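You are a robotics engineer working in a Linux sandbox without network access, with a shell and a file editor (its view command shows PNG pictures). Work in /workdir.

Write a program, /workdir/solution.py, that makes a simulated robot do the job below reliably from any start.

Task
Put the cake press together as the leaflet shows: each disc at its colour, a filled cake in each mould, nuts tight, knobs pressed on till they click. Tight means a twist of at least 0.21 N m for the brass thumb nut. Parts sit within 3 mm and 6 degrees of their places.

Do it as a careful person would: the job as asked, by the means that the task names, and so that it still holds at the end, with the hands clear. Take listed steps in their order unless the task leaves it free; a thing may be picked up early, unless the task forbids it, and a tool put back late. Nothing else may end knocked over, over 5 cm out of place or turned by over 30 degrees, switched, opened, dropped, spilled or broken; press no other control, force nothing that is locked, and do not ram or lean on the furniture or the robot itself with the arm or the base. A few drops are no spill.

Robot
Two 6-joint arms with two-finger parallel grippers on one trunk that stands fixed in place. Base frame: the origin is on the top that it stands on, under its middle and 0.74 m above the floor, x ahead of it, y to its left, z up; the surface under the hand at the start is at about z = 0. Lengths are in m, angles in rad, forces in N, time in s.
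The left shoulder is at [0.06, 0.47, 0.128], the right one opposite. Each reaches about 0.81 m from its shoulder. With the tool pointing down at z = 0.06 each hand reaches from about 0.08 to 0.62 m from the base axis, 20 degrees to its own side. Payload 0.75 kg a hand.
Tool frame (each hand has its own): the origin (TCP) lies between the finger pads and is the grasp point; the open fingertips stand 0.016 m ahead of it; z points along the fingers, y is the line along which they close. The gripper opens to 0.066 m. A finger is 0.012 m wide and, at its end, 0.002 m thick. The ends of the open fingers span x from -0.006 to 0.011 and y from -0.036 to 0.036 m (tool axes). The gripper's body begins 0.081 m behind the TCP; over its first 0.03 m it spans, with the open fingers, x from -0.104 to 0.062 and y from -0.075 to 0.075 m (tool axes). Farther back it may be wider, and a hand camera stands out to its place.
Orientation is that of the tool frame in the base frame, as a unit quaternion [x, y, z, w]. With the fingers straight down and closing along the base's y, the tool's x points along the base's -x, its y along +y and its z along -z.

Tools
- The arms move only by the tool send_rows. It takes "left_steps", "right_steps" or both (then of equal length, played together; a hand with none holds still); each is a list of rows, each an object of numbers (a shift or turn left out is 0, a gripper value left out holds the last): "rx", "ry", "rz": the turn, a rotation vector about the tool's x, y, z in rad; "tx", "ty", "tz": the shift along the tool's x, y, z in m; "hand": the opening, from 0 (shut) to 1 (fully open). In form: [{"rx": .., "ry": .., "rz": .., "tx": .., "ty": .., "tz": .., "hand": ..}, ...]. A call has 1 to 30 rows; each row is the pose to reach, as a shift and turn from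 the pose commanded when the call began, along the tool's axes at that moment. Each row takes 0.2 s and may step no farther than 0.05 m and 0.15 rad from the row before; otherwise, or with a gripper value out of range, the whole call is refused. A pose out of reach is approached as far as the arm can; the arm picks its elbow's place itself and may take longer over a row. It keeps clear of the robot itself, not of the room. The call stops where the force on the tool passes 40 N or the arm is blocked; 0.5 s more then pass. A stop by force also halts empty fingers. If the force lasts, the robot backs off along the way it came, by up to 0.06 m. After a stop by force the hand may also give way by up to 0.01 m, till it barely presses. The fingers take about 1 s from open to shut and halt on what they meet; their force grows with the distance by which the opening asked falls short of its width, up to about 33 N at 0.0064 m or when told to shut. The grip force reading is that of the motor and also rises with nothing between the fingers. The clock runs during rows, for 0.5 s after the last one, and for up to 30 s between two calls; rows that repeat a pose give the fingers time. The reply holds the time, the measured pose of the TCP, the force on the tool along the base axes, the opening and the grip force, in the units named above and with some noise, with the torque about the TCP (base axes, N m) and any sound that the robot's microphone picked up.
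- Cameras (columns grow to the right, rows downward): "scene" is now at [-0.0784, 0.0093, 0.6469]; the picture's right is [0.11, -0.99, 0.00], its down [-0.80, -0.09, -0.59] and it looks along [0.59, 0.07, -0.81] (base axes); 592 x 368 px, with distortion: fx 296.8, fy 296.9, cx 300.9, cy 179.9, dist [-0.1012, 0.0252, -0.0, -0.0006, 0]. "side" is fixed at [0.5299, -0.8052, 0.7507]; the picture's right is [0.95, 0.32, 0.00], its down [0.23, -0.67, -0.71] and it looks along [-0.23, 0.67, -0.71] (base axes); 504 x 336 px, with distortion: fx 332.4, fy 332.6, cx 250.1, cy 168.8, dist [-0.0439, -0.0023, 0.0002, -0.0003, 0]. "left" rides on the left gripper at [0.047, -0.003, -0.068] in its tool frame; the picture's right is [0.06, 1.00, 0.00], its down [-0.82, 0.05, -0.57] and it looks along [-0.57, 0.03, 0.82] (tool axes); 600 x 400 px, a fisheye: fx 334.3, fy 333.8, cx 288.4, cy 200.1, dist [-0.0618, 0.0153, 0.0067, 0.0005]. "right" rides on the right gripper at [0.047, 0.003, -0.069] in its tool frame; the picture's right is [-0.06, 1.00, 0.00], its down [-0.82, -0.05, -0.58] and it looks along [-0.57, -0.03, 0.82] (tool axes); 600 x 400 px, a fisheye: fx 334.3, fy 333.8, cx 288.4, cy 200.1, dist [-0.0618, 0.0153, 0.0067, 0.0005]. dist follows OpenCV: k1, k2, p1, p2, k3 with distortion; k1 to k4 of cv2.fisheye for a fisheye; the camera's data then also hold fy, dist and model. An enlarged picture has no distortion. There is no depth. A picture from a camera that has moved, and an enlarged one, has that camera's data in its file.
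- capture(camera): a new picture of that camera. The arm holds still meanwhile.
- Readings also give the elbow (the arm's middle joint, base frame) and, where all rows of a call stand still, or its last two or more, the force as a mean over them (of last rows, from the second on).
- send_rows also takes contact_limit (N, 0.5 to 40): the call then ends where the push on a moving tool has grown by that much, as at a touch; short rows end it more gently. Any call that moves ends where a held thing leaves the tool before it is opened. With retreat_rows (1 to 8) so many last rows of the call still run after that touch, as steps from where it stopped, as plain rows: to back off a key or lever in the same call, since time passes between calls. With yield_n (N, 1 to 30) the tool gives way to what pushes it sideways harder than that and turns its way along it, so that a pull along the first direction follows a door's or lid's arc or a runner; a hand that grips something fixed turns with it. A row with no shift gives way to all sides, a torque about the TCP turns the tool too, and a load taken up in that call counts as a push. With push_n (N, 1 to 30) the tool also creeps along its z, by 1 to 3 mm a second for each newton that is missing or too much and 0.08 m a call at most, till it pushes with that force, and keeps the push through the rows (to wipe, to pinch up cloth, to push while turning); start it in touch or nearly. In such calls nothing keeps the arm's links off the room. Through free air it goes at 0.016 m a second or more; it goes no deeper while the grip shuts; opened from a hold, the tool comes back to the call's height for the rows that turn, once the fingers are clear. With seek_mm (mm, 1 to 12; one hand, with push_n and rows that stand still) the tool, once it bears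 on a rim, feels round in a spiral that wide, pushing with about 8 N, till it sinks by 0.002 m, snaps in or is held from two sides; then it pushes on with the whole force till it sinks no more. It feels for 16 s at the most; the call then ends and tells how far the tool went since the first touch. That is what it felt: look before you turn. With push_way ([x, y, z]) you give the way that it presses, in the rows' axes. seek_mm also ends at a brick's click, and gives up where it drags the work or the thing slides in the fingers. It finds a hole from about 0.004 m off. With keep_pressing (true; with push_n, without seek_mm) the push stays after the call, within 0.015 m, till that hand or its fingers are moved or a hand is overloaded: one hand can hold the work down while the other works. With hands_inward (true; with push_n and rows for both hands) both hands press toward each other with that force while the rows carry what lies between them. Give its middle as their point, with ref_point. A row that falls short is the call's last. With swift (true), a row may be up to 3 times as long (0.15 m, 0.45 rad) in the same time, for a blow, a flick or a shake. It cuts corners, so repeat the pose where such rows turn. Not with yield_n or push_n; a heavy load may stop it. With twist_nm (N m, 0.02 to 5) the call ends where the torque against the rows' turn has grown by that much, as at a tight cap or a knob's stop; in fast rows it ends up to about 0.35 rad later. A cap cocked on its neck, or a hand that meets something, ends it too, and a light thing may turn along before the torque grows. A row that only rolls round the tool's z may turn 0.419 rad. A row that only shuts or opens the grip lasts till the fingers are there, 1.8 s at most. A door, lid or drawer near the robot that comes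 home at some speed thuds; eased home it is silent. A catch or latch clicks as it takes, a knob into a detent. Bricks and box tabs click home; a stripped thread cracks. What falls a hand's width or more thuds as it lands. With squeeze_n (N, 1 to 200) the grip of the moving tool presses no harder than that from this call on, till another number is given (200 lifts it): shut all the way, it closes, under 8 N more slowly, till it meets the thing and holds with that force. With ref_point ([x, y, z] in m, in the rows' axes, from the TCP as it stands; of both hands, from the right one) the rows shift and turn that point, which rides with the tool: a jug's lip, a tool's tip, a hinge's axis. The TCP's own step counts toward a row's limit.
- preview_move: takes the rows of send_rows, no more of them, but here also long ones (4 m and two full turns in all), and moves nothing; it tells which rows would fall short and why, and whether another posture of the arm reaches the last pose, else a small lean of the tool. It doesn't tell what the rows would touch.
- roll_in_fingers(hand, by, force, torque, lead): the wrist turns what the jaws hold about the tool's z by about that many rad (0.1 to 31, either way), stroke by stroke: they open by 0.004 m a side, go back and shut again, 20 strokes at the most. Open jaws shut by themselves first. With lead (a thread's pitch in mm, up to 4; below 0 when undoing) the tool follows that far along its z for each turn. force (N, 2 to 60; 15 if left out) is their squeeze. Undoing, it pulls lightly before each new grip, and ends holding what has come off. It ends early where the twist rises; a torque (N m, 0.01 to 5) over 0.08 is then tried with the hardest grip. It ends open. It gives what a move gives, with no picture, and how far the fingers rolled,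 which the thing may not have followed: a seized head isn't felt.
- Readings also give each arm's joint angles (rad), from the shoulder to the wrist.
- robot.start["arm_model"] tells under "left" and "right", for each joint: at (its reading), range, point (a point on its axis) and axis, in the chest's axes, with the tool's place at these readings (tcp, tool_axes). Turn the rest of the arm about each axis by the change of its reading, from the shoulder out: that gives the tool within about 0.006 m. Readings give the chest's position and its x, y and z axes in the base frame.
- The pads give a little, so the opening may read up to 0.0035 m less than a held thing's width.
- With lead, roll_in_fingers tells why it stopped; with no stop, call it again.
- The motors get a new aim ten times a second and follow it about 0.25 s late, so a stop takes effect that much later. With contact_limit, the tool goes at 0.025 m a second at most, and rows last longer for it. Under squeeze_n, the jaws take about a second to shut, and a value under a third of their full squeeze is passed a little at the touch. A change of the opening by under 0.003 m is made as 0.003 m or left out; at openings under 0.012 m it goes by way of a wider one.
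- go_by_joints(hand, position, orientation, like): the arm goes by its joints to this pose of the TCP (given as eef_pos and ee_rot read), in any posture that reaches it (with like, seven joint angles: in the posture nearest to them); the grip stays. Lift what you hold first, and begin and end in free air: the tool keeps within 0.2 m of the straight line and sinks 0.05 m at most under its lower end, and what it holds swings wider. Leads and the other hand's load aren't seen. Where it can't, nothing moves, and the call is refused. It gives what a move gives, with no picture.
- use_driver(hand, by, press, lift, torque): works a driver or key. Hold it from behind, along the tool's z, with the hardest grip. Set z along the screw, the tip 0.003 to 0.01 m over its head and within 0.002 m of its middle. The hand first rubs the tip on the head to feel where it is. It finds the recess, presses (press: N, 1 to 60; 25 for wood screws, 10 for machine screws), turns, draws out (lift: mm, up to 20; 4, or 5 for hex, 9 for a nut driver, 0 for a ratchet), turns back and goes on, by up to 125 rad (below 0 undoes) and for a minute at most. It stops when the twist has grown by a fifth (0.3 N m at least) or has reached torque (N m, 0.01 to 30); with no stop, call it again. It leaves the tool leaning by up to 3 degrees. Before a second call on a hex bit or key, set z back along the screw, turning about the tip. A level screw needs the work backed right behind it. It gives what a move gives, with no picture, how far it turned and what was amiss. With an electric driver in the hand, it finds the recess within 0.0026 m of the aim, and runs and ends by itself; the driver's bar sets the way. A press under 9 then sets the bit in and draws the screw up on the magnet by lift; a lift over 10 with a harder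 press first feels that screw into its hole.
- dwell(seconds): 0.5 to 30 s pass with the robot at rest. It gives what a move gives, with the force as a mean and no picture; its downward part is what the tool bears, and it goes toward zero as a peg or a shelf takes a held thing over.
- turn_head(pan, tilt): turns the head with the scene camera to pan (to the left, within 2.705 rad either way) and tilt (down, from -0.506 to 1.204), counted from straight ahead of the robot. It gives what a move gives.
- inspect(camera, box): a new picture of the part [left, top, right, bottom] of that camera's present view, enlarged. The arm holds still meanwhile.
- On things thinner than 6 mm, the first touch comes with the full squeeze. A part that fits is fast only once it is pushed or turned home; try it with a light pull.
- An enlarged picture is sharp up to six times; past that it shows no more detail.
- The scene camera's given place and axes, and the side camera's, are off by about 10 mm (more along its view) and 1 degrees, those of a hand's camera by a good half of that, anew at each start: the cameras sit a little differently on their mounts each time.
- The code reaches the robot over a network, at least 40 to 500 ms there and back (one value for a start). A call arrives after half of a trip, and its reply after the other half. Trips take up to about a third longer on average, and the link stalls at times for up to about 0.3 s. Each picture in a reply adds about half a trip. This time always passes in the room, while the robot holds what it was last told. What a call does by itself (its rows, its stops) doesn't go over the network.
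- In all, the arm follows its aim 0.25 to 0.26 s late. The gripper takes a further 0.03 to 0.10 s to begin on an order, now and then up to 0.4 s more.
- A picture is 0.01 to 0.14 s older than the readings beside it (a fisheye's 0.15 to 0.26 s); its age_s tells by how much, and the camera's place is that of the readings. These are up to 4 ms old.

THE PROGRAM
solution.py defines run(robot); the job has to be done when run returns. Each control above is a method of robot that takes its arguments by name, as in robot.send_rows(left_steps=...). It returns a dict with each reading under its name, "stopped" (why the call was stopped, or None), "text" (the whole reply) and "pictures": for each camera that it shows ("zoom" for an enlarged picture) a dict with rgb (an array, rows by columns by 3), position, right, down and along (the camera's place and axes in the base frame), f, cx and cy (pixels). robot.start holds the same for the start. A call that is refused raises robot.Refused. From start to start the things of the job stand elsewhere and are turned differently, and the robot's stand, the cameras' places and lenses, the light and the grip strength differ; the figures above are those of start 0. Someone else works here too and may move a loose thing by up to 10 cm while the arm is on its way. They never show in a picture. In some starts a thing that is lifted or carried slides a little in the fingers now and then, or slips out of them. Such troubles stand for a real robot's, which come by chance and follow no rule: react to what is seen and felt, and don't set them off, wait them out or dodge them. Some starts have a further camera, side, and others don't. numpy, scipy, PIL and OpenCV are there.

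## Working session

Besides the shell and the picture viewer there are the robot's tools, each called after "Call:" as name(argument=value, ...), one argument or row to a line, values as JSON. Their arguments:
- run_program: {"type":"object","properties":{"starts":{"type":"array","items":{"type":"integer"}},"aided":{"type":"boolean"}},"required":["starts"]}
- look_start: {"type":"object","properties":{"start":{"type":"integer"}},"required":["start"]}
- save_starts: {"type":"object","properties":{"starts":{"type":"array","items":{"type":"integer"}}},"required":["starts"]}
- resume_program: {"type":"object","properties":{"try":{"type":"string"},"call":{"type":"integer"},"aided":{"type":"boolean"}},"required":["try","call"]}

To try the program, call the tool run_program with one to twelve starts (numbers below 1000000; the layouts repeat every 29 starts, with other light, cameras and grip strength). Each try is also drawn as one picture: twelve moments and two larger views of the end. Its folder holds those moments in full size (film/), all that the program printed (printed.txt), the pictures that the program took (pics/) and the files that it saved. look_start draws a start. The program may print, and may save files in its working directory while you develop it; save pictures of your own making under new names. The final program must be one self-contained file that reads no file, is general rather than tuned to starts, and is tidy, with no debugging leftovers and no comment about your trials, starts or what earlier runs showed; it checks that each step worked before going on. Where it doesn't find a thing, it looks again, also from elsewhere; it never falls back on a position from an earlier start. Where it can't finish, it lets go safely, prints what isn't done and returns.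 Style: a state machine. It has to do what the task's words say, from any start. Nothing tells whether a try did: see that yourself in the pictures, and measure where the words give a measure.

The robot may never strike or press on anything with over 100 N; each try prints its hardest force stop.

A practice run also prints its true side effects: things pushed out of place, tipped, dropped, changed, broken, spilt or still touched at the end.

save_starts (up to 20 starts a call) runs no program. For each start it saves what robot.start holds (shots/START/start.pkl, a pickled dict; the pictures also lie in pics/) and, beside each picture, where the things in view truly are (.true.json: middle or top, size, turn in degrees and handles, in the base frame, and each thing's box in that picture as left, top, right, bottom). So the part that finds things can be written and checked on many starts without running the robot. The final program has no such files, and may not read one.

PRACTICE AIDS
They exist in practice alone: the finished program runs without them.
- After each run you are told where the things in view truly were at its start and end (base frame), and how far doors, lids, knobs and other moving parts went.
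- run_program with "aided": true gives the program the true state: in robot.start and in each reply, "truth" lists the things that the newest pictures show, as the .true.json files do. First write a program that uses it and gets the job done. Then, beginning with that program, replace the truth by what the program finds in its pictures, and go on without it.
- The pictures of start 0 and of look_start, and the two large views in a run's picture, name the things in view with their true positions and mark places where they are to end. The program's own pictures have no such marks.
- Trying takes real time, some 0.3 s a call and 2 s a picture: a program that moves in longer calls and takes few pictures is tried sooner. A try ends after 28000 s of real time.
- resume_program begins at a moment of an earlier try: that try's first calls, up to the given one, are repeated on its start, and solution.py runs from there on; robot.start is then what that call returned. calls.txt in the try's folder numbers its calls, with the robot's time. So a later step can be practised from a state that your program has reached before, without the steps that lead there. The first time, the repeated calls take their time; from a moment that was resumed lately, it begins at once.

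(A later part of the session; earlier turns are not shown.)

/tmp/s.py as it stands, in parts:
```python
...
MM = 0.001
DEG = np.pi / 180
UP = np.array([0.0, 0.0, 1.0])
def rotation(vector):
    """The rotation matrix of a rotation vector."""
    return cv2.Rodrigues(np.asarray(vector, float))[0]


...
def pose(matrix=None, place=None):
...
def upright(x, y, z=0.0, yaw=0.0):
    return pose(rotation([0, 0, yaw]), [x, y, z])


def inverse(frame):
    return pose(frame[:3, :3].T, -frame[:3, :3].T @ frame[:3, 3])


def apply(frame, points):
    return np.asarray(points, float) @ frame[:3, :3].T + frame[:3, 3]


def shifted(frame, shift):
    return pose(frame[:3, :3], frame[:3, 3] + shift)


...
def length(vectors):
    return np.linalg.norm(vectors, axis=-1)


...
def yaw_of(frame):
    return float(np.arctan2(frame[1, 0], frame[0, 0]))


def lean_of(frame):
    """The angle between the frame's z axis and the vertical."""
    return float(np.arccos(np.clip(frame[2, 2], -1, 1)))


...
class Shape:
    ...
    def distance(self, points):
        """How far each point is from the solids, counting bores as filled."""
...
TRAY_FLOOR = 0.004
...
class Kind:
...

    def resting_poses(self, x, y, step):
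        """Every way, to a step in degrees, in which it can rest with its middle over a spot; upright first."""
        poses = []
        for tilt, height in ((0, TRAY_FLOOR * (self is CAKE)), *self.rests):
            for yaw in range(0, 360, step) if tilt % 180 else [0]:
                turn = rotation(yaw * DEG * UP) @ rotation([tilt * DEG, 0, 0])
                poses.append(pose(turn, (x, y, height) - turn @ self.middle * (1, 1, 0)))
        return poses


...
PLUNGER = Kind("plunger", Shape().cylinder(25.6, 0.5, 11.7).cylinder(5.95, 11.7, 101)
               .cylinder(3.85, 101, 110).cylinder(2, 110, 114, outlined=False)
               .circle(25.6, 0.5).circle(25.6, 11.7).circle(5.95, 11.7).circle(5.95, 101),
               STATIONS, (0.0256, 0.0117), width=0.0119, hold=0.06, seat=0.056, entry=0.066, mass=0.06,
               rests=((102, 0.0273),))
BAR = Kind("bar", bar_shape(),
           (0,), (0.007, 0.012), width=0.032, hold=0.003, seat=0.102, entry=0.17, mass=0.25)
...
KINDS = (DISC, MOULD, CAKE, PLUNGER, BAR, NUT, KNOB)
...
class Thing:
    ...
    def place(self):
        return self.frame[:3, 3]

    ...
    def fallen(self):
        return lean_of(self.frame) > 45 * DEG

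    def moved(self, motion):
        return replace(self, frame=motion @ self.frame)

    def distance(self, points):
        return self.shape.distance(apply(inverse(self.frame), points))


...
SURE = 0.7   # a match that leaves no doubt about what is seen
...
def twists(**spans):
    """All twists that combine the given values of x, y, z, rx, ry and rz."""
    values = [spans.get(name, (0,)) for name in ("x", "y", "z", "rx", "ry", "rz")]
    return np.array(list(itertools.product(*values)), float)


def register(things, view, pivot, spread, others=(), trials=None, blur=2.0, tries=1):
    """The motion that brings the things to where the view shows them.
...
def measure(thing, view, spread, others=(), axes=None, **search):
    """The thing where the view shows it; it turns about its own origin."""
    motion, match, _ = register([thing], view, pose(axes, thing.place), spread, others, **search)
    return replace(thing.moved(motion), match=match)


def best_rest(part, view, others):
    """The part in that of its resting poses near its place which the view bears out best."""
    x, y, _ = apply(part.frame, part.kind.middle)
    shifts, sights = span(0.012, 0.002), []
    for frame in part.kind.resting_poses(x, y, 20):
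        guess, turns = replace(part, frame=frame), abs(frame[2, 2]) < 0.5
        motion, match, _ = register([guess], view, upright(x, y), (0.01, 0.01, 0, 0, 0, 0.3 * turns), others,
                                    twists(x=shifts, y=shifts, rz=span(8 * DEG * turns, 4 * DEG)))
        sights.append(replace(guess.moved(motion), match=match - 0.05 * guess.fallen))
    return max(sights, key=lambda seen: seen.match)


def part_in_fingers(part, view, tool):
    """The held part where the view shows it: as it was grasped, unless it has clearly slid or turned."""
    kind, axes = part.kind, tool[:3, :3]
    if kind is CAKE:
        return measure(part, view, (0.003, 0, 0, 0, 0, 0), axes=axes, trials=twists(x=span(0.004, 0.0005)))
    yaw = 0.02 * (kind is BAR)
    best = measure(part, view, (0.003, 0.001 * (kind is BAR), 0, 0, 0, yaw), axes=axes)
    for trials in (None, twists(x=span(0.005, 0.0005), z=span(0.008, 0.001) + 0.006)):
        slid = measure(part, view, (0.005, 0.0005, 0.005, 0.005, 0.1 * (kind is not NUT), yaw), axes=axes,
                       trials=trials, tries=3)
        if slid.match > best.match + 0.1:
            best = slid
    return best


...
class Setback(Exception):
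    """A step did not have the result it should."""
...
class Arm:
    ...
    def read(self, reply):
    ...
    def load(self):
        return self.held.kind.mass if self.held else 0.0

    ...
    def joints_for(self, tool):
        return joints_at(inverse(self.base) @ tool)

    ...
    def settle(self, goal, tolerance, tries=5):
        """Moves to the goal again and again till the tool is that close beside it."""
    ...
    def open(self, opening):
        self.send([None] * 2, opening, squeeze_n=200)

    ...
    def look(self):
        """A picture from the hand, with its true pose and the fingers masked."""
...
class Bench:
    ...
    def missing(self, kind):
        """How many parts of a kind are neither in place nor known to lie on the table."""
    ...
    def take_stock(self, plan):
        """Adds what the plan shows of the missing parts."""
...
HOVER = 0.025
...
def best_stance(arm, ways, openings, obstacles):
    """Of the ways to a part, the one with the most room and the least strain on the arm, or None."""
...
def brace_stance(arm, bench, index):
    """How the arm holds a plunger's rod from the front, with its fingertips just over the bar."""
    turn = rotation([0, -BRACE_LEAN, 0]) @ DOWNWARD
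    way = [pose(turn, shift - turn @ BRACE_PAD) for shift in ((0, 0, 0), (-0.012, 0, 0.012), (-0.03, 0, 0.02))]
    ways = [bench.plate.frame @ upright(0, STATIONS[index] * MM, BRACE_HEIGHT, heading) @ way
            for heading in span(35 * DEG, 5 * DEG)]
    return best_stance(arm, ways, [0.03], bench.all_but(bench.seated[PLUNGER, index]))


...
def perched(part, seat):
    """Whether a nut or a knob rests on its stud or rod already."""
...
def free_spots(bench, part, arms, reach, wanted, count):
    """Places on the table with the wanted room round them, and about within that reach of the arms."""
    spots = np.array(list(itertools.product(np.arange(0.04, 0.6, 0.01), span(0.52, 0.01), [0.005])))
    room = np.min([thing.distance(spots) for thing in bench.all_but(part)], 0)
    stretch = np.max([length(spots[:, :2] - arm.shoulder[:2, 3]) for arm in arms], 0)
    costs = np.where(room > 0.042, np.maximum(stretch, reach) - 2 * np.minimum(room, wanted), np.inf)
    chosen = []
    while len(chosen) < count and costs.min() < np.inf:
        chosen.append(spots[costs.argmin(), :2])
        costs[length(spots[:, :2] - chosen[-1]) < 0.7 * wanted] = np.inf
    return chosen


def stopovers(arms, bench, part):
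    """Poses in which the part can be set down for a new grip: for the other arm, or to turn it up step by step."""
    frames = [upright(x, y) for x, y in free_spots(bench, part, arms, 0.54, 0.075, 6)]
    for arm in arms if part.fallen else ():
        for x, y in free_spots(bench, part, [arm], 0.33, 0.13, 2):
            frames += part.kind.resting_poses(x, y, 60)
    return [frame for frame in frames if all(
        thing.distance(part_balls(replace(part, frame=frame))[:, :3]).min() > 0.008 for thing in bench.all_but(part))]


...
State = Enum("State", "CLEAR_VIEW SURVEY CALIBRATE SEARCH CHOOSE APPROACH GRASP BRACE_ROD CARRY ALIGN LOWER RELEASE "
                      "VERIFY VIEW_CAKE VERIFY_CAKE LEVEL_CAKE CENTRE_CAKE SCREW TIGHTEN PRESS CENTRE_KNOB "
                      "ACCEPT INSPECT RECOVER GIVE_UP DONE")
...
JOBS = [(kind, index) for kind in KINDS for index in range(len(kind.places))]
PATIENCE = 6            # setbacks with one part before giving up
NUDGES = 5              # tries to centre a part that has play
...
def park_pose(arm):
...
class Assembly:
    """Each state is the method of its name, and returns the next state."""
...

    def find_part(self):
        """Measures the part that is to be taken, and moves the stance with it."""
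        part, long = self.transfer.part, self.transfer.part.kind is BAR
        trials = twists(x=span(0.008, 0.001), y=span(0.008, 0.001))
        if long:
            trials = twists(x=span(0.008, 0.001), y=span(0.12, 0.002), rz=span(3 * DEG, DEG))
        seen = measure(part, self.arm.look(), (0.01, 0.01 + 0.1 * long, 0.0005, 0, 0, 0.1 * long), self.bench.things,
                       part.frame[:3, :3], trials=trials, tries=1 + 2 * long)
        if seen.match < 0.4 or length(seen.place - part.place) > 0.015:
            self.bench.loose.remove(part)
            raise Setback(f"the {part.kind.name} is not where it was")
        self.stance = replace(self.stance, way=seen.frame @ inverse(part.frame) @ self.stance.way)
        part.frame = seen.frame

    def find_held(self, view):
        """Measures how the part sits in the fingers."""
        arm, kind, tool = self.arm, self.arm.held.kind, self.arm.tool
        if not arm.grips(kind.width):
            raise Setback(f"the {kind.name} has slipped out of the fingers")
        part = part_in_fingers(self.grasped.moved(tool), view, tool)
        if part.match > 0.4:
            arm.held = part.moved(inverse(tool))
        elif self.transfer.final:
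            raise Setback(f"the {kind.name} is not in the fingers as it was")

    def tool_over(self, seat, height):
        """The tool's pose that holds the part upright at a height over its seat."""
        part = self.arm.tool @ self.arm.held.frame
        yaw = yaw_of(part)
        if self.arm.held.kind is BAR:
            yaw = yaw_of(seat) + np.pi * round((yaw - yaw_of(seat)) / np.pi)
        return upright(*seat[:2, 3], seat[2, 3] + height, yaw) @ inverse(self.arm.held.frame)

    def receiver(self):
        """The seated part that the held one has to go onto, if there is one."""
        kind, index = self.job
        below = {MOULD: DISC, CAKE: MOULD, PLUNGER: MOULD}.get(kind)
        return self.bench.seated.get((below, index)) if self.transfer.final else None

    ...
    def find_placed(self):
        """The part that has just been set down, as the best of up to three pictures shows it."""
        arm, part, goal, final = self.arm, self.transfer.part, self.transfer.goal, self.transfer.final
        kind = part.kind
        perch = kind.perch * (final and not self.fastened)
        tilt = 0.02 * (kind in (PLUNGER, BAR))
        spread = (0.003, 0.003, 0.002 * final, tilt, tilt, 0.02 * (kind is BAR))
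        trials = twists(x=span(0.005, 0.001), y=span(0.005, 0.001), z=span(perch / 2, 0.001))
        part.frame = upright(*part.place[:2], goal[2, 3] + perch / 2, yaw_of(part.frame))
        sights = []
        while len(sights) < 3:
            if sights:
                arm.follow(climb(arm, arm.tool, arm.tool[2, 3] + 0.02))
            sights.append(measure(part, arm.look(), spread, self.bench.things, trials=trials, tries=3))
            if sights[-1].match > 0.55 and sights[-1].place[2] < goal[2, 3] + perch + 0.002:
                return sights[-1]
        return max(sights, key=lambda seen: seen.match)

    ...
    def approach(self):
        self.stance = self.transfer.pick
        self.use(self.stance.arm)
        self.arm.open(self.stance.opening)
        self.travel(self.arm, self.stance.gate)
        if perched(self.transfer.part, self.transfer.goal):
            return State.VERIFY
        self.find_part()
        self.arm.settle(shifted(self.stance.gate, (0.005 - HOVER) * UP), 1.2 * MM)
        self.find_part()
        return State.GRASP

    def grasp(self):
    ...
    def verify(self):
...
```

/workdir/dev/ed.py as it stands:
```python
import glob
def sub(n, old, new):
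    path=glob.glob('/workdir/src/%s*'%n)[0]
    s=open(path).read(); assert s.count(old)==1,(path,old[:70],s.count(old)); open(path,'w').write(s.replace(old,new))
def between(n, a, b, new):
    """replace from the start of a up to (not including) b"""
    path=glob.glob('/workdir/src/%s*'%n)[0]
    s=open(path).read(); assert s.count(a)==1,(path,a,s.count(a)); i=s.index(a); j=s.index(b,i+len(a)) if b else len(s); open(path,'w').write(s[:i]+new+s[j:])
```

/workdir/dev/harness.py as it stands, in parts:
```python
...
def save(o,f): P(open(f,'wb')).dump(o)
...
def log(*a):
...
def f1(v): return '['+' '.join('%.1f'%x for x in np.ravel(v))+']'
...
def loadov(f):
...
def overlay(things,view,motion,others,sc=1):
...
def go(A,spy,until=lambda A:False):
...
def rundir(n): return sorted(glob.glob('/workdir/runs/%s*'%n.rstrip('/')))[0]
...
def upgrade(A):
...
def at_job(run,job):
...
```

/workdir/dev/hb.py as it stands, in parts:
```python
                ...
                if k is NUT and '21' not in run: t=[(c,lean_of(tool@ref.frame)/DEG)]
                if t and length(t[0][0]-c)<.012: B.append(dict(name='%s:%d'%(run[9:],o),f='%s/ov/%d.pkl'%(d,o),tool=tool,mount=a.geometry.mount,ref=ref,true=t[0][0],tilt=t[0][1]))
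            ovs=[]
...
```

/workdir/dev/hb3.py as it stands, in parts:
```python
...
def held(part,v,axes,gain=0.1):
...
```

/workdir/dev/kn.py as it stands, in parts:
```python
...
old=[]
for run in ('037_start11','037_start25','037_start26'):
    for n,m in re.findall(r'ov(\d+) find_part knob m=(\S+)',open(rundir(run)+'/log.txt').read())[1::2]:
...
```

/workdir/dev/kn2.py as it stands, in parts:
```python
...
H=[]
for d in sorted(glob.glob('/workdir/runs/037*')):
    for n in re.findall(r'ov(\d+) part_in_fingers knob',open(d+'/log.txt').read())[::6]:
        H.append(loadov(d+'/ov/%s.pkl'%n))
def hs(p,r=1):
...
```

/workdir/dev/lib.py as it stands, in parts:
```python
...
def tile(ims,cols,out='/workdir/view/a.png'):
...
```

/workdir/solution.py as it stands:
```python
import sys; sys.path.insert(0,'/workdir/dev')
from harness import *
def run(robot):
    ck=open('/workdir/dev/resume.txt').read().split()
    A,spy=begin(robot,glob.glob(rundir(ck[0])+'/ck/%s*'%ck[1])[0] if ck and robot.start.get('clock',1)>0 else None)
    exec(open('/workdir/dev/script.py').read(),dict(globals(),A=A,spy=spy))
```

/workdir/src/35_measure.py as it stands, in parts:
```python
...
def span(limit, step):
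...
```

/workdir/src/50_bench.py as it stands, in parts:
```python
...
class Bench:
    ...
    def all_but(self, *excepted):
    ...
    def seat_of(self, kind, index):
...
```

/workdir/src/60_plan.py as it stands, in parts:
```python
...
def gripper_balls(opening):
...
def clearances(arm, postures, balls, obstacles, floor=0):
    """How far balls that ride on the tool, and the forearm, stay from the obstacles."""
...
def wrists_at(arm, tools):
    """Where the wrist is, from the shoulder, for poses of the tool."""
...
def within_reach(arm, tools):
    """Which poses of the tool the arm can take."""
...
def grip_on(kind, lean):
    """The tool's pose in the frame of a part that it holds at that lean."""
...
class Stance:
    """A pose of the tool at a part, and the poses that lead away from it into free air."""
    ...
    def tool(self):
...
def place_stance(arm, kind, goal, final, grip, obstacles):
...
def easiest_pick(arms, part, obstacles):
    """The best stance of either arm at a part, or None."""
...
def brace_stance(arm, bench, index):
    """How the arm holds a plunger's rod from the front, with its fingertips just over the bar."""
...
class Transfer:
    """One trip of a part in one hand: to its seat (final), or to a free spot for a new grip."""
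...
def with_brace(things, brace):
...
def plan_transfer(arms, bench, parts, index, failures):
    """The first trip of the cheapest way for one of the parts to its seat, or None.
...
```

```bash
cd /workdir/dev
python - <<'E'
from harness import *
for run in ('037_start20','037_start25'):
    A=at_job(run,(KNOB,0)); b=A.bench; print(run,b.plate.place,[f1(t.place*1000) for t in b.loose],[a.geometry.zeros for a in A.arms])
    for i in range(3):
        for arm,other in (A.arms,A.arms[::-1]):
            br=brace_stance(other,b,i)
            o=[place_stance(arm,KNOB,b.seat_of(KNOB,i),True,grip_on(KNOB,l),with_brace(b.things,br)) for l in LEANS]
            print(i,'place',arm.hand,'brace',br and ('%.1f'%br.cost,other.joints_for(br.tool),'%.0f'%(np.arctan2(br.tool[1,2],br.tool[0,2])/DEG),length(wrists_at(other,br.way))),[s and round(s.cost,1) for s in o])
    arm=A.arms[1]; turn = rotation([0, -BRACE_LEAN, 0]) @ DOWNWARD
    way = [pose(turn, shift - turn @ BRACE_PAD) for shift in ((0, 0, 0), (-0.012, 0, 0.012), (-0.03, 0, 0.02))]
    for h in span(60*DEG,5*DEG)[12:]:
        w=b.plate.frame @ upright(0, STATIONS[0] * MM, BRACE_HEIGHT, h) @ way
        q=arm.joints_for(w); print('%.0f'%(h/DEG),within_reach(arm,w),f1(length(wrists_at(arm,w))*1000),q[0],f1(clearances(arm,q,gripper_balls(.03),b.all_but(b.seated[PLUNGER,0]))*1000))
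E
```

```text
037_start20 [0.3  0.06 0.  ] ['[129.3 288.6 -0.0]', '[226.3 444.7 -0.0]', '[210.8 298.1 -0.0]'] [array([ 0.01, -0.02,  0.  , -0.04, -0.03,  0.07]), array([ 0.01, -0.01,  0.  , -0.04, -0.  ,  0.02])]
0 place left brace None [np.float64(3.0), np.float64(1.5), np.float64(0.6), np.float64(0.0), np.float64(0.6), np.float64(1.5), np.float64(2.7), np.float64(4.3)]
0 place right brace None [None, None, None, None, None, None, None, np.float64(4.6)]
1 place left brace ('15.5', array([ 1.5 ,  0.84,  1.18, -1.5 ,  1.46,  2.01]), '-0', array([0.53, 0.53, 0.53])) [np.float64(3.2), np.float64(2.0), np.float64(0.9), np.float64(0.1), np.float64(0.9), np.float64(1.8), np.float64(3.2), np.float64(4.8)]
1 place right brace ('15.5', array([-1.47,  0.62,  1.6 ,  1.38,  1.63, -2.24]), '15', array([0.46, 0.46, 0.47])) [np.float64(3.6), np.float64(6.6), None, None, None, np.float64(8.1), np.float64(3.5), np.float64(4.8)]
2 place left brace ('15.4', array([ 1.49,  0.74,  1.36, -1.38,  1.66,  2.13]), '-15', array([0.51, 0.51, 0.51])) [np.float64(3.4), np.float64(2.3), np.float64(4.2), None, np.float64(3.0), np.float64(2.2), np.float64(3.2), np.float64(4.8)]
2 place right brace ('15.4', array([-1.49,  0.81,  1.24,  1.43,  1.6 , -2.05]), '10', array([0.53, 0.53, 0.53])) [np.float64(3.3), np.float64(2.1), np.float64(1.2), np.float64(1.5), np.float64(1.0), np.float64(1.9), np.float64(3.2), np.float64(4.9)]
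0 [False False False] [615.9 616.0 616.1] [ 1.51  1.33  0.2  -1.45  1.52  1.52] [0.2 12.8 22.1]
5 [False  True  True] [598.3 597.3 595.8] [ 1.51  1.17  0.51 -1.47  1.41  1.67] [0.6 13.3 22.9]
10 [ True  True  True] [581.0 578.9 575.8] [ 1.5   1.04  0.77 -1.51  1.31  1.79] [0.7 13.3 22.7]
15 [ True  True  True] [564.0 560.9 556.1] [ 1.49  0.96  0.94 -1.57  1.21  1.88] [0.2 13.2 22.6]
20 [ True  True  True] [547.7 543.4 537.0] [ 1.48  0.89  1.08 -1.63  1.12  1.96] [0.2 12.9 22.4]
25 [ True  True  True] [532.1 526.7 518.7] [ 1.47  0.83  1.19 -1.71  1.04  2.03] [-0.3 12.8 22.3]
30 [ True  True  True] [517.4 511.0 501.4] [ 1.45  0.78  1.29 -1.8   0.95  2.1 ] [-0.4 12.3 22.0]
35 [ True  True  True] [503.9 496.5 485.3] [ 1.43  0.74  1.37 -1.91  0.87  2.19] [-0.9 11.8 21.5]
40 [ True  True  True] [491.7 483.4 470.8] [ 1.4   0.7   1.44 -2.03  0.8   2.28] [-4.9 9.1 21.0]
45 [ True  True  True] [481.1 472.0 458.0] [ 1.37  0.67  1.5  -2.17  0.73  2.38] [-10.4 3.0 16.9]
50 [ True  True  True] [472.3 462.4 447.3] [ 1.34  0.65  1.55 -2.33  0.67  2.51] [-10.3 1.8 11.2]
55 [ True  True  True] [465.3 454.9 438.9] [ 1.3   0.63  1.59 -2.52  0.61  2.65] [-10.5 0.6 4.3]
60 [ True  True  True] [460.4 449.6 432.9] [ 1.27  0.62  1.61 -2.73  0.57  2.81] [-10.4 -3.8 -2.9]
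037_start25 [0.3  0.06 0.  ] ['[5.7 286.0 -0.0]', '[81.2 289.6 -0.0]', '[216.2 420.5 -0.0]'] [array([-0.01, -0.  ,  0.  ,  0.04,  0.01, -0.03]), array([-0.  , -0.  ,  0.01, -0.  ,  0.02, -0.04])]
0 place left brace ('15.5', array([ 1.5 ,  0.96,  0.93, -1.56,  1.22,  1.87]), '15', array([0.57, 0.56, 0.56])) [np.float64(2.9), np.float64(1.5), np.float64(0.6), np.float64(0.1), np.float64(0.9), np.float64(1.8), np.float64(3.1), np.float64(4.8)]
0 place right brace ('15.5', array([-1.46,  0.41,  1.99,  1.38,  1.58, -2.42]), '15', array([0.38, 0.38, 0.38])) [None, None, None, None, None, None, None, np.float64(11.2)]
1 place left brace ('15.4', array([ 1.51,  0.91,  1.03, -1.45,  1.55,  1.95]), '-5', array([0.55, 0.55, 0.56])) [np.float64(3.2), np.float64(1.9), np.float64(0.9), np.float64(0.0), np.float64(1.0), np.float64(1.9), np.float64(3.2), np.float64(4.8)]
1 place right brace ('15.5', array([-1.48,  0.61,  1.62,  1.37,  1.63, -2.25]), '15', array([0.46, 0.46, 0.47])) [np.float64(3.6), np.float64(6.6), None, None, None, np.float64(8.1), np.float64(3.5), np.float64(4.8)]
2 place left brace ('15.4', array([ 1.49,  0.75,  1.36, -1.37,  1.66,  2.13]), '-15', array([0.51, 0.51, 0.51])) [np.float64(3.4), np.float64(2.2), np.float64(3.3), None, np.float64(2.4), np.float64(2.1), np.float64(3.2), np.float64(4.8)]
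2 place right brace ('15.4', array([-1.5 ,  0.8 ,  1.26,  1.42,  1.6 , -2.07]), '10', array([0.52, 0.52, 0.53])) [np.float64(3.3), np.float64(2.1), np.float64(1.2), np.float64(1.5), np.float64(1.0), np.float64(1.9), np.float64(3.2), np.float64(4.9)]
0 [False False False] [617.5 617.6 617.8] [ 1.52  1.33  0.2  -1.45  1.52  1.52] [1.6 14.2 23.4]
5 [False False  True] [599.9 599.0 597.6] [ 1.51  1.19  0.48 -1.46  1.42  1.65] [1.9 14.8 24.1]
10 [ True  True  True] [582.5 580.5 577.5] [ 1.51  1.05  0.75 -1.5   1.31  1.78] [1.9 14.5 24.0]
15 [ True  True  True] [565.6 562.5 557.8] [ 1.5   0.96  0.93 -1.56  1.22  1.87] [1.3 14.5 23.9]
20 [ True  True  True] [549.2 545.0 538.7] [ 1.49  0.89  1.07 -1.62  1.13  1.95] [1.3 14.0 23.6]
25 [ True  True  True] [533.5 528.2 520.3] [ 1.47  0.83  1.18 -1.7   1.04  2.02] [0.7 13.7 23.4]
30 [ True  True  True] [518.8 512.5 502.9] [ 1.45  0.79  1.28 -1.79  0.95  2.1 ] [0.7 13.3 23.1]
35 [ True  True  True] [505.2 497.9 486.8] [ 1.43  0.74  1.37 -1.89  0.87  2.18] [0.0 12.7 22.6]
40 [ True  True  True] [492.9 484.7 472.2] [ 1.41  0.71  1.44 -2.01  0.8   2.27] [-5.3 9.0 19.7]
45 [ True  True  True] [482.2 473.2 459.3] [ 1.38  0.68  1.5  -2.16  0.73  2.38] [-9.9 3.1 13.7]
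50 [ True  True  True] [473.3 463.5 448.4] [ 1.35  0.65  1.54 -2.32  0.66  2.5 ] [-9.9 1.7 7.3]
55 [ True  True  True] [466.2 455.8 439.8] [ 1.31  0.63  1.58 -2.51  0.61  2.64] [-9.9 -4.0 0.4]
60 [ True  True  True] [461.1 450.3 433.7] [ 1.27  0.62  1.61 -2.72  0.57  2.81] [-9.9 -2.6 -3.9]
```

```bash
cd /workdir/dev; cat > e1.py <<'E'
from ed import *
sub('60','''            for heading in span(35 * DEG, 5 * DEG)]
    return best_stance(arm, ways, [0.03], bench.all_but(bench.seated[PLUNGER, index]))''','''            for heading in span(25 * DEG, 5 * DEG)]
    return best_stance(arm, ways, [0.03], bench.all_but(bench.seated[PLUNGER, index], bench.seated[BAR, 0]))''')
between('25','    def resting_poses(','''

DISC = ''','''    def resting_poses(self, spot, step):
        """Every way, to a step in degrees, in which it can rest with its middle over a spot."""
        poses = []
        for tilt, height in ((0, 0), *self.rests):
            for yaw in range(0, 360, step) if tilt % 180 else [0]:
                turn = rotation(yaw * DEG * UP) @ rotation([tilt * DEG, 0, 0])
                poses.append(pose(turn, spot + height * UP - turn @ self.middle * (1, 1, 0)))
        return poses
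''')
sub('25','''        return lean_of(self.frame) > 45 * DEG
''','''        return self.frame[2, 2] < 0.5

    @property
    def on_side(self):
        return abs(self.frame[2, 2]) < 0.5
''')
between('10','\n\ndef lean_of',None,'')
between('35','def best_rest(','def part_in_fingers','''def best_rest(part, view, others):
    """The part in that of its resting poses near its place which the view bears out best."""
    x, y, _ = apply(part.frame, part.kind.middle)
    floor = max((z for z in (TRAY_FLOOR, BAR.height, DISC.seat) for other in others
                 if other.distance([x, y, z - MM]) < 0), default=0)
    shifts, sights = span(0.012, 0.002), []
    for frame in part.kind.resting_poses((x, y, floor), 20):
        guess = replace(part, frame=frame)
        trials = twists(x=shifts, y=shifts, rz=span(7 * DEG * guess.on_side, 7 * DEG))
        motion, match, _ = register([guess], view, upright(x, y), (0.01, 0.01, 0, 0, 0, 0.3 * guess.on_side),
                                    others, trials, blur=2.5, tries=1 if guess.on_side else 3)
        sights.append(replace(guess.moved(motion), match=match))
    return max(sights, key=lambda seen: seen.match)


''')
sub('60','''        chosen.append(spots[costs.argmin(), :2])
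        costs[length(spots[:, :2] - chosen[-1]) < 0.7 * wanted] = np.inf''','''        chosen.append(spots[costs.argmin()] * (1, 1, 0))
        costs[length(spots - chosen[-1]) < 0.7 * wanted] = np.inf''')
sub('60','''    frames = [upright(x, y) for x, y in free_spots(bench, part, arms, 0.54, 0.075, 6)]''','''    frames = [upright(*spot) for spot in free_spots(bench, part, arms, 0.54, 0.075, 6)]''')
sub('60','''        for x, y in free_spots(bench, part, [arm], 0.33, 0.13, 2):
            frames += part.kind.resting_poses(x, y, 60)''','''        for spot in free_spots(bench, part, [arm], 0.33, 0.13, 2):
            frames += part.kind.resting_poses(spot, 60)''')
sub('70','PATIENCE = 6 ','PATIENCE = 8 ')
between('70','    def find_part(self):','    def find_held(','''    def find_part(self):
        """Measures the part that is to be taken and moves the stance with it. Tells whether it rests as thought."""
        part, long = self.transfer.part, self.transfer.part.kind is BAR
        view, others = self.arm.look(), self.bench.all_but(part)
        trials = twists(x=span(0.008, 0.001), y=span(0.008, 0.001), rz=span(8 * DEG * part.on_side, 4 * DEG))
        if long:
            trials = twists(x=span(0.008, 0.001), y=span(0.12, 0.002), rz=span(3 * DEG, DEG))
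        seen = measure(part, view, (0.01, 0.01 + 0.1 * long, 0.0005, 0, 0, 0.1 * (long or part.on_side)), others,
                       rotation(yaw_of(part.frame) * UP), trials=trials, tries=3)
        if seen.match < SURE and part.kind.rests:
            turned = best_rest(part, view, others)
            if turned.match > max(seen.match + 0.08, 0.5) and turned.frame[:3, 2] @ part.frame[:3, 2] < 0.98:
                part.frame = turned.frame
                return False
        if seen.match < 0.4 or length(seen.place - part.place) > 0.015:
            self.bench.loose.remove(part)
            raise Setback(f"the {part.kind.name} is not where it was")
        self.stance = replace(self.stance, way=seen.frame @ inverse(part.frame) @ self.stance.way)
        part.frame = seen.frame
        return True

''')
between('70','    def tool_over(','    def receiver(','''    def tool_over(self, seat, height):
        """The tool's pose that holds the part at a height over its seat, turned as it is to rest there."""
        yaw = yaw_of(inverse(seat) @ self.arm.tool @ self.arm.held.frame)
        if self.arm.held.kind is BAR:
            yaw = np.pi * round(yaw / np.pi)
        return shifted(seat, height * UP) @ upright(0, 0, 0, yaw) @ inverse(self.arm.held.frame)

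''')
sub('70','''        spread = (0.003, 0.003, 0.002 * final, tilt, tilt, 0.02 * (kind is BAR))''','''        spread = (0.003, 0.003, 0.002 * final, tilt, tilt, 0.02 * (kind is BAR or part.on_side))''')
sub('70','''        part.frame = upright(*part.place[:2], goal[2, 3] + perch / 2, yaw_of(part.frame))''','''        part.frame = pose(goal[:3, :3], (*part.place[:2], goal[2, 3] + perch / 2))''')
sub('70','''        if perched(self.transfer.part, self.transfer.goal):
            return State.VERIFY
        self.find_part()
        self.arm.settle(shifted(self.stance.gate, (0.005 - HOVER) * UP), 1.2 * MM)
        self.find_part()
        return State.GRASP
''','''        if self.transfer.final and perched(self.transfer.part, self.transfer.goal):
            return State.VERIFY
        if self.find_part():
            self.arm.settle(shifted(self.stance.gate, (0.005 - HOVER) * UP), 1.2 * MM)
            if self.find_part():
                return State.GRASP
        self.setbacks[self.job] += 1
        return State.CHOOSE
''')
E
python e1.py; cat >> lib.py <<'E'
def lean_of(frame): return float(np.arccos(np.clip(frame[2, 2], -1, 1)))
E
python build.py /tmp/s.py; cat > fa.py <<'E'
from harness import *
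ims=[]
for s in (19,26,28):
    plan,T,b=load('/workdir/runs/038_start%d/plan.pkl'%s); b.loose=[]; t=time.time()
    b.take_stock(plan); print(s,'%.0f s'%(time.time()-t),[k.name for k in KINDS if b.missing(k)])
    for part in b.loose: print(part.kind.name[0],f1(apply(part.frame,part.kind.middle)[:2]*1000),'%.0f %.2f;'%(lean_of(part.frame)/DEG,part.match),end=' ')
    print(); save(b,'/workdir/runs/038_start%d/bench.pkl'%s)
    ims.append(overlay(b.loose,plan,np.eye(4),[])[30:800,150:1250])
tile([cv2.resize(i,None,fx=.8,fy=.8,interpolation=cv2.INTER_AREA) for i in ims],2)
E
python fa.py; python - <<'E'
from harness import *
import re
for run,ns in (('037_start27',(232,233)),):
    for n in ns:
        a=loadov(rundir(run)+'/ov/%d.pkl'%n); t=time.time(); p=best_rest(a[0][0],a[1],[o for o in a[4] if o is not a[0][0]]); print(n,lib.register(*a)[1],p.match,lean_of(p.frame)/DEG,time.time()-t)
for kind in ('nut','knob','disc'):
  o=[]
  for d in sorted(glob.glob('/workdir/runs/037*')):
    for n,m in re.findall(r'ov(\d+) find_part %s m=(\S+)'%kind,open(d+'/log.txt').read())[::1+(kind=='disc')]:
        a=loadov(d+'/ov/%s.pkl'%n); part=a[0][0]; K=part.kind
        class K2:
            middle=K.middle
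            resting_poses=lambda *x:K.resting_poses(*x)[1:]
        p=best_rest(replace(part,kind=K2),a[1],[x for x in a[4] if x is not part]); o.append('%.0f/%.0f%s'%(lib.register(*a)[1]*100,p.match*100,'s' if p.on_side else 'i'))
  print(kind,*o)
E
```

```text
2154 lines
19 29 s []
c [382.2 -455.3] 0 0.90; b [90.9 -48.3] 0 0.89; c [306.4 -457.7] 0 0.89; m [507.1 292.4] 0 0.88; c [206.7 -467.4] 0 0.87; m [204.9 348.4] 0 0.85; d [438.3 49.7] 0 0.84; p [454.9 -11.5] 0 0.80; d [340.1 185.4] 0 0.78; d [452.4 181.6] 0 0.77; k [222.4 253.3] 0 0.76; k [71.4 234.0] 0 0.73; m [278.0 383.9] 90 0.86; k [226.5 100.8] 90 0.81; p [142.9 -292.2] 102 0.79; p [404.3 -102.9] 102 0.74; n [176.2 -183.2] 90 0.68; n [409.2 -299.3] 90 0.49; 
26 17 s []
b [137.3 -12.8] 0 0.99; n [112.9 -315.3] 0 0.94; c [299.8 -413.2] 0 0.90; c [375.1 -415.0] 0 0.90; c [203.3 -424.5] 0 0.89; m [609.9 255.0] 0 0.83; m [316.7 435.8] 0 0.83; n [105.7 -248.2] 0 0.82; m [368.5 347.7] 0 0.82; d [425.9 58.4] 0 0.81; d [449.7 239.4] 0 0.78; d [227.9 319.2] 0 0.74; k [98.4 159.9] 0 0.73; k [22.6 202.9] 90 0.83; p [175.0 -293.8] 102 0.80; p [360.0 -139.6] 102 0.78; k [346.1 107.7] 90 0.70; p [596.5 -326.8] 102 0.67; 
28 19 s []
b [106.2 72.0] 0 0.97; n [96.5 -346.1] 0 0.94; k [59.9 336.2] 0 0.91; c [317.8 -444.4] 0 0.90; c [227.9 -437.0] 0 0.90; m [431.0 407.9] 0 0.88; c [392.1 -459.1] 0 0.87; m [313.0 341.0] 0 0.83; m [664.7 321.2] 0 0.83; p [659.6 -339.8] 0 0.83; d [437.6 121.4] 0 0.78; d [512.4 189.8] 0 0.77; k [319.0 205.6] 0 0.70; n [187.8 -191.6] 90 0.78; p [434.1 -26.8] 0 0.68; k [131.2 182.6] 0 0.67; d [161.0 155.8] 180 0.56; p [407.1 -57.3] 102 0.55; 
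232 0.43333333333333335 0.7151515151515152 180.0 0.6341631412506104
233 0.4583333333333333 0.6363636363636364 180.0 0.6176879405975342
nut 65/37s 56/41s 70/32s 66/35i 70/35s 61/32s 78/52i 64/36i 65/34s 67/33i 62/31s 67/34s 61/31i 60/36s 71/37i 61/32s 61/35i 61/31s 63/33s 66/28s 66/32s 61/30i 66/34s 68/28s 70/35i 63/29s 59/32s 60/32s 68/33i 60/31s 66/39i 66/34i 43/72i 46/64i 68/32s 64/35s 72/39i 65/31s 58/31i 56/30s 72/43i 68/39i 71/39s 65/33s
knob 83/53s 77/49s 88/56s 86/48s 70/52i 76/51s 82/46s 87/50s 74/44s 82/42s 0/2i 80/51s 80/46s 77/49s 92/44s 68/49s 81/46s 66/48i 80/45s 67/47s 81/46s 64/46s 77/43s 75/49s 77/47s 73/48s 80/45s 81/51i 84/52i 83/45s 85/51s 81/52s 86/47s 87/47s 82/47s 86/48s
disc 79/61i 76/80i 82/67i 80/55i 83/59i 79/62i 84/73i 85/57i 79/56i 82/63i 83/64i 88/62i 77/66i 78/64i 78/66i 74/71i 85/65i 78/63i 86/60i 78/62i 88/56i 80/44i 80/54i 79/56i 76/49i 76/64i 87/55i 73/56i 84/81i 84/66i 82/70i 79/58i 83/71i 88/69i
```

```bash
cd /workdir/dev
cat > right.py <<'E'
lib.brace_stance=lambda arm,bench,index: Stance(arm,np.array([park_pose(arm)]),.03,0)
A.bench.loose=[]
go(A,spy,until=lambda A:A.state is State.CHOOSE)
tried=Counter(); looked=[]
def choose():
    b=A.bench
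    for kind in (PLUNGER,NUT,KNOB,MOULD,DISC):
        for part in [p for p in b.loose if p.kind is kind]:
            A.job=(kind,0); A.setbacks=Counter()
            if tried[kind]>=8: continue
            if not part.fallen and kind in(NUT,KNOB,DISC) and not any(length(part.place-q)<.01 for q in looked) and not (A.transfer and A.transfer.part is part):
                looked.append(part.place.copy()); st=easiest_pick(A.arms,part,b.all_but(part))
                if st:
                    A.transfer=Transfer(part,0,st,upright(1,1),False,0)
                    A.approach()
            if part.fallen:
                tried[kind]+=1
                T=plan_transfer(A.arms,b,[part],1,A.failures)
                log('PLAN',kind.name,f1(part.place*1000),'%.0f'%(lean_of(part.frame)/DEG),T and 'grip %.0f -> tilt %.0f'%(T.lean/DEG,lean_of(T.goal)/DEG))
                if T: A.transfer=T; return State.APPROACH
                tried[kind]-=.75
    return State.INSPECT
Assembly.choose=lambda self:choose()
go(A,spy)
E
cp right.py script.py; python - <<'E'
from harness import *
lib.brace_stance=lambda arm,bench,index: Stance(arm,np.array([park_pose(arm)]),.03,0)
for s in (19,26,28):
    A=upgrade(load(sorted(glob.glob('/workdir/runs/038_start%d/ck/*'%s))[-1])[0]); b=load('/workdir/runs/038_start%d/bench.pkl'%s)
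    for p in b.loose:
        if p.kind is KNOB and not p.fallen and p.match<.8: p.frame=KNOB.resting_poses(p.place,60)[-1]
    for part in b.loose:
        if not part.fallen: continue
        f0=part.frame; o='%d %s %s t%.0f:'%(s,part.kind.name,f1(part.place[:2]*1000),lean_of(f0)/DEG); t=time.time()
        for k in range(5):
            T=plan_transfer(A.arms,b,[part],1,Counter())
            if not T: o+=' NONE'; break
            o+=' %s g%.0f c%.0f->%s t%.0f;'%(T.pick.arm.hand[0],T.lean/DEG,T.cost,f1(T.goal[:2,3]*1000),lean_of(T.goal)/DEG); part.frame=T.goal
            if T.final: break
        part.frame=f0; print(o,'%.0fs'%(time.time()-t))
E
```

```text
Still running in the background as job /tmp/bash_jobs.1000/71bf000d5c16 (pid 10153).
```

```bash
cat /tmp/bash_jobs.1000/71bf000d5c16/stdout | tail -50; cat /tmp/bash_jobs.1000/71bf000d5c16/rc; ps aux | grep python | head
```

```text
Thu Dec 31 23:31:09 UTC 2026
agent    10183  0.0  0.0   4320  2664 ?        S    23:43   0:00 grep pythoncat: /tmp/bash_jobs.1000/71bf000d5c16/rc: No such file or directory
```

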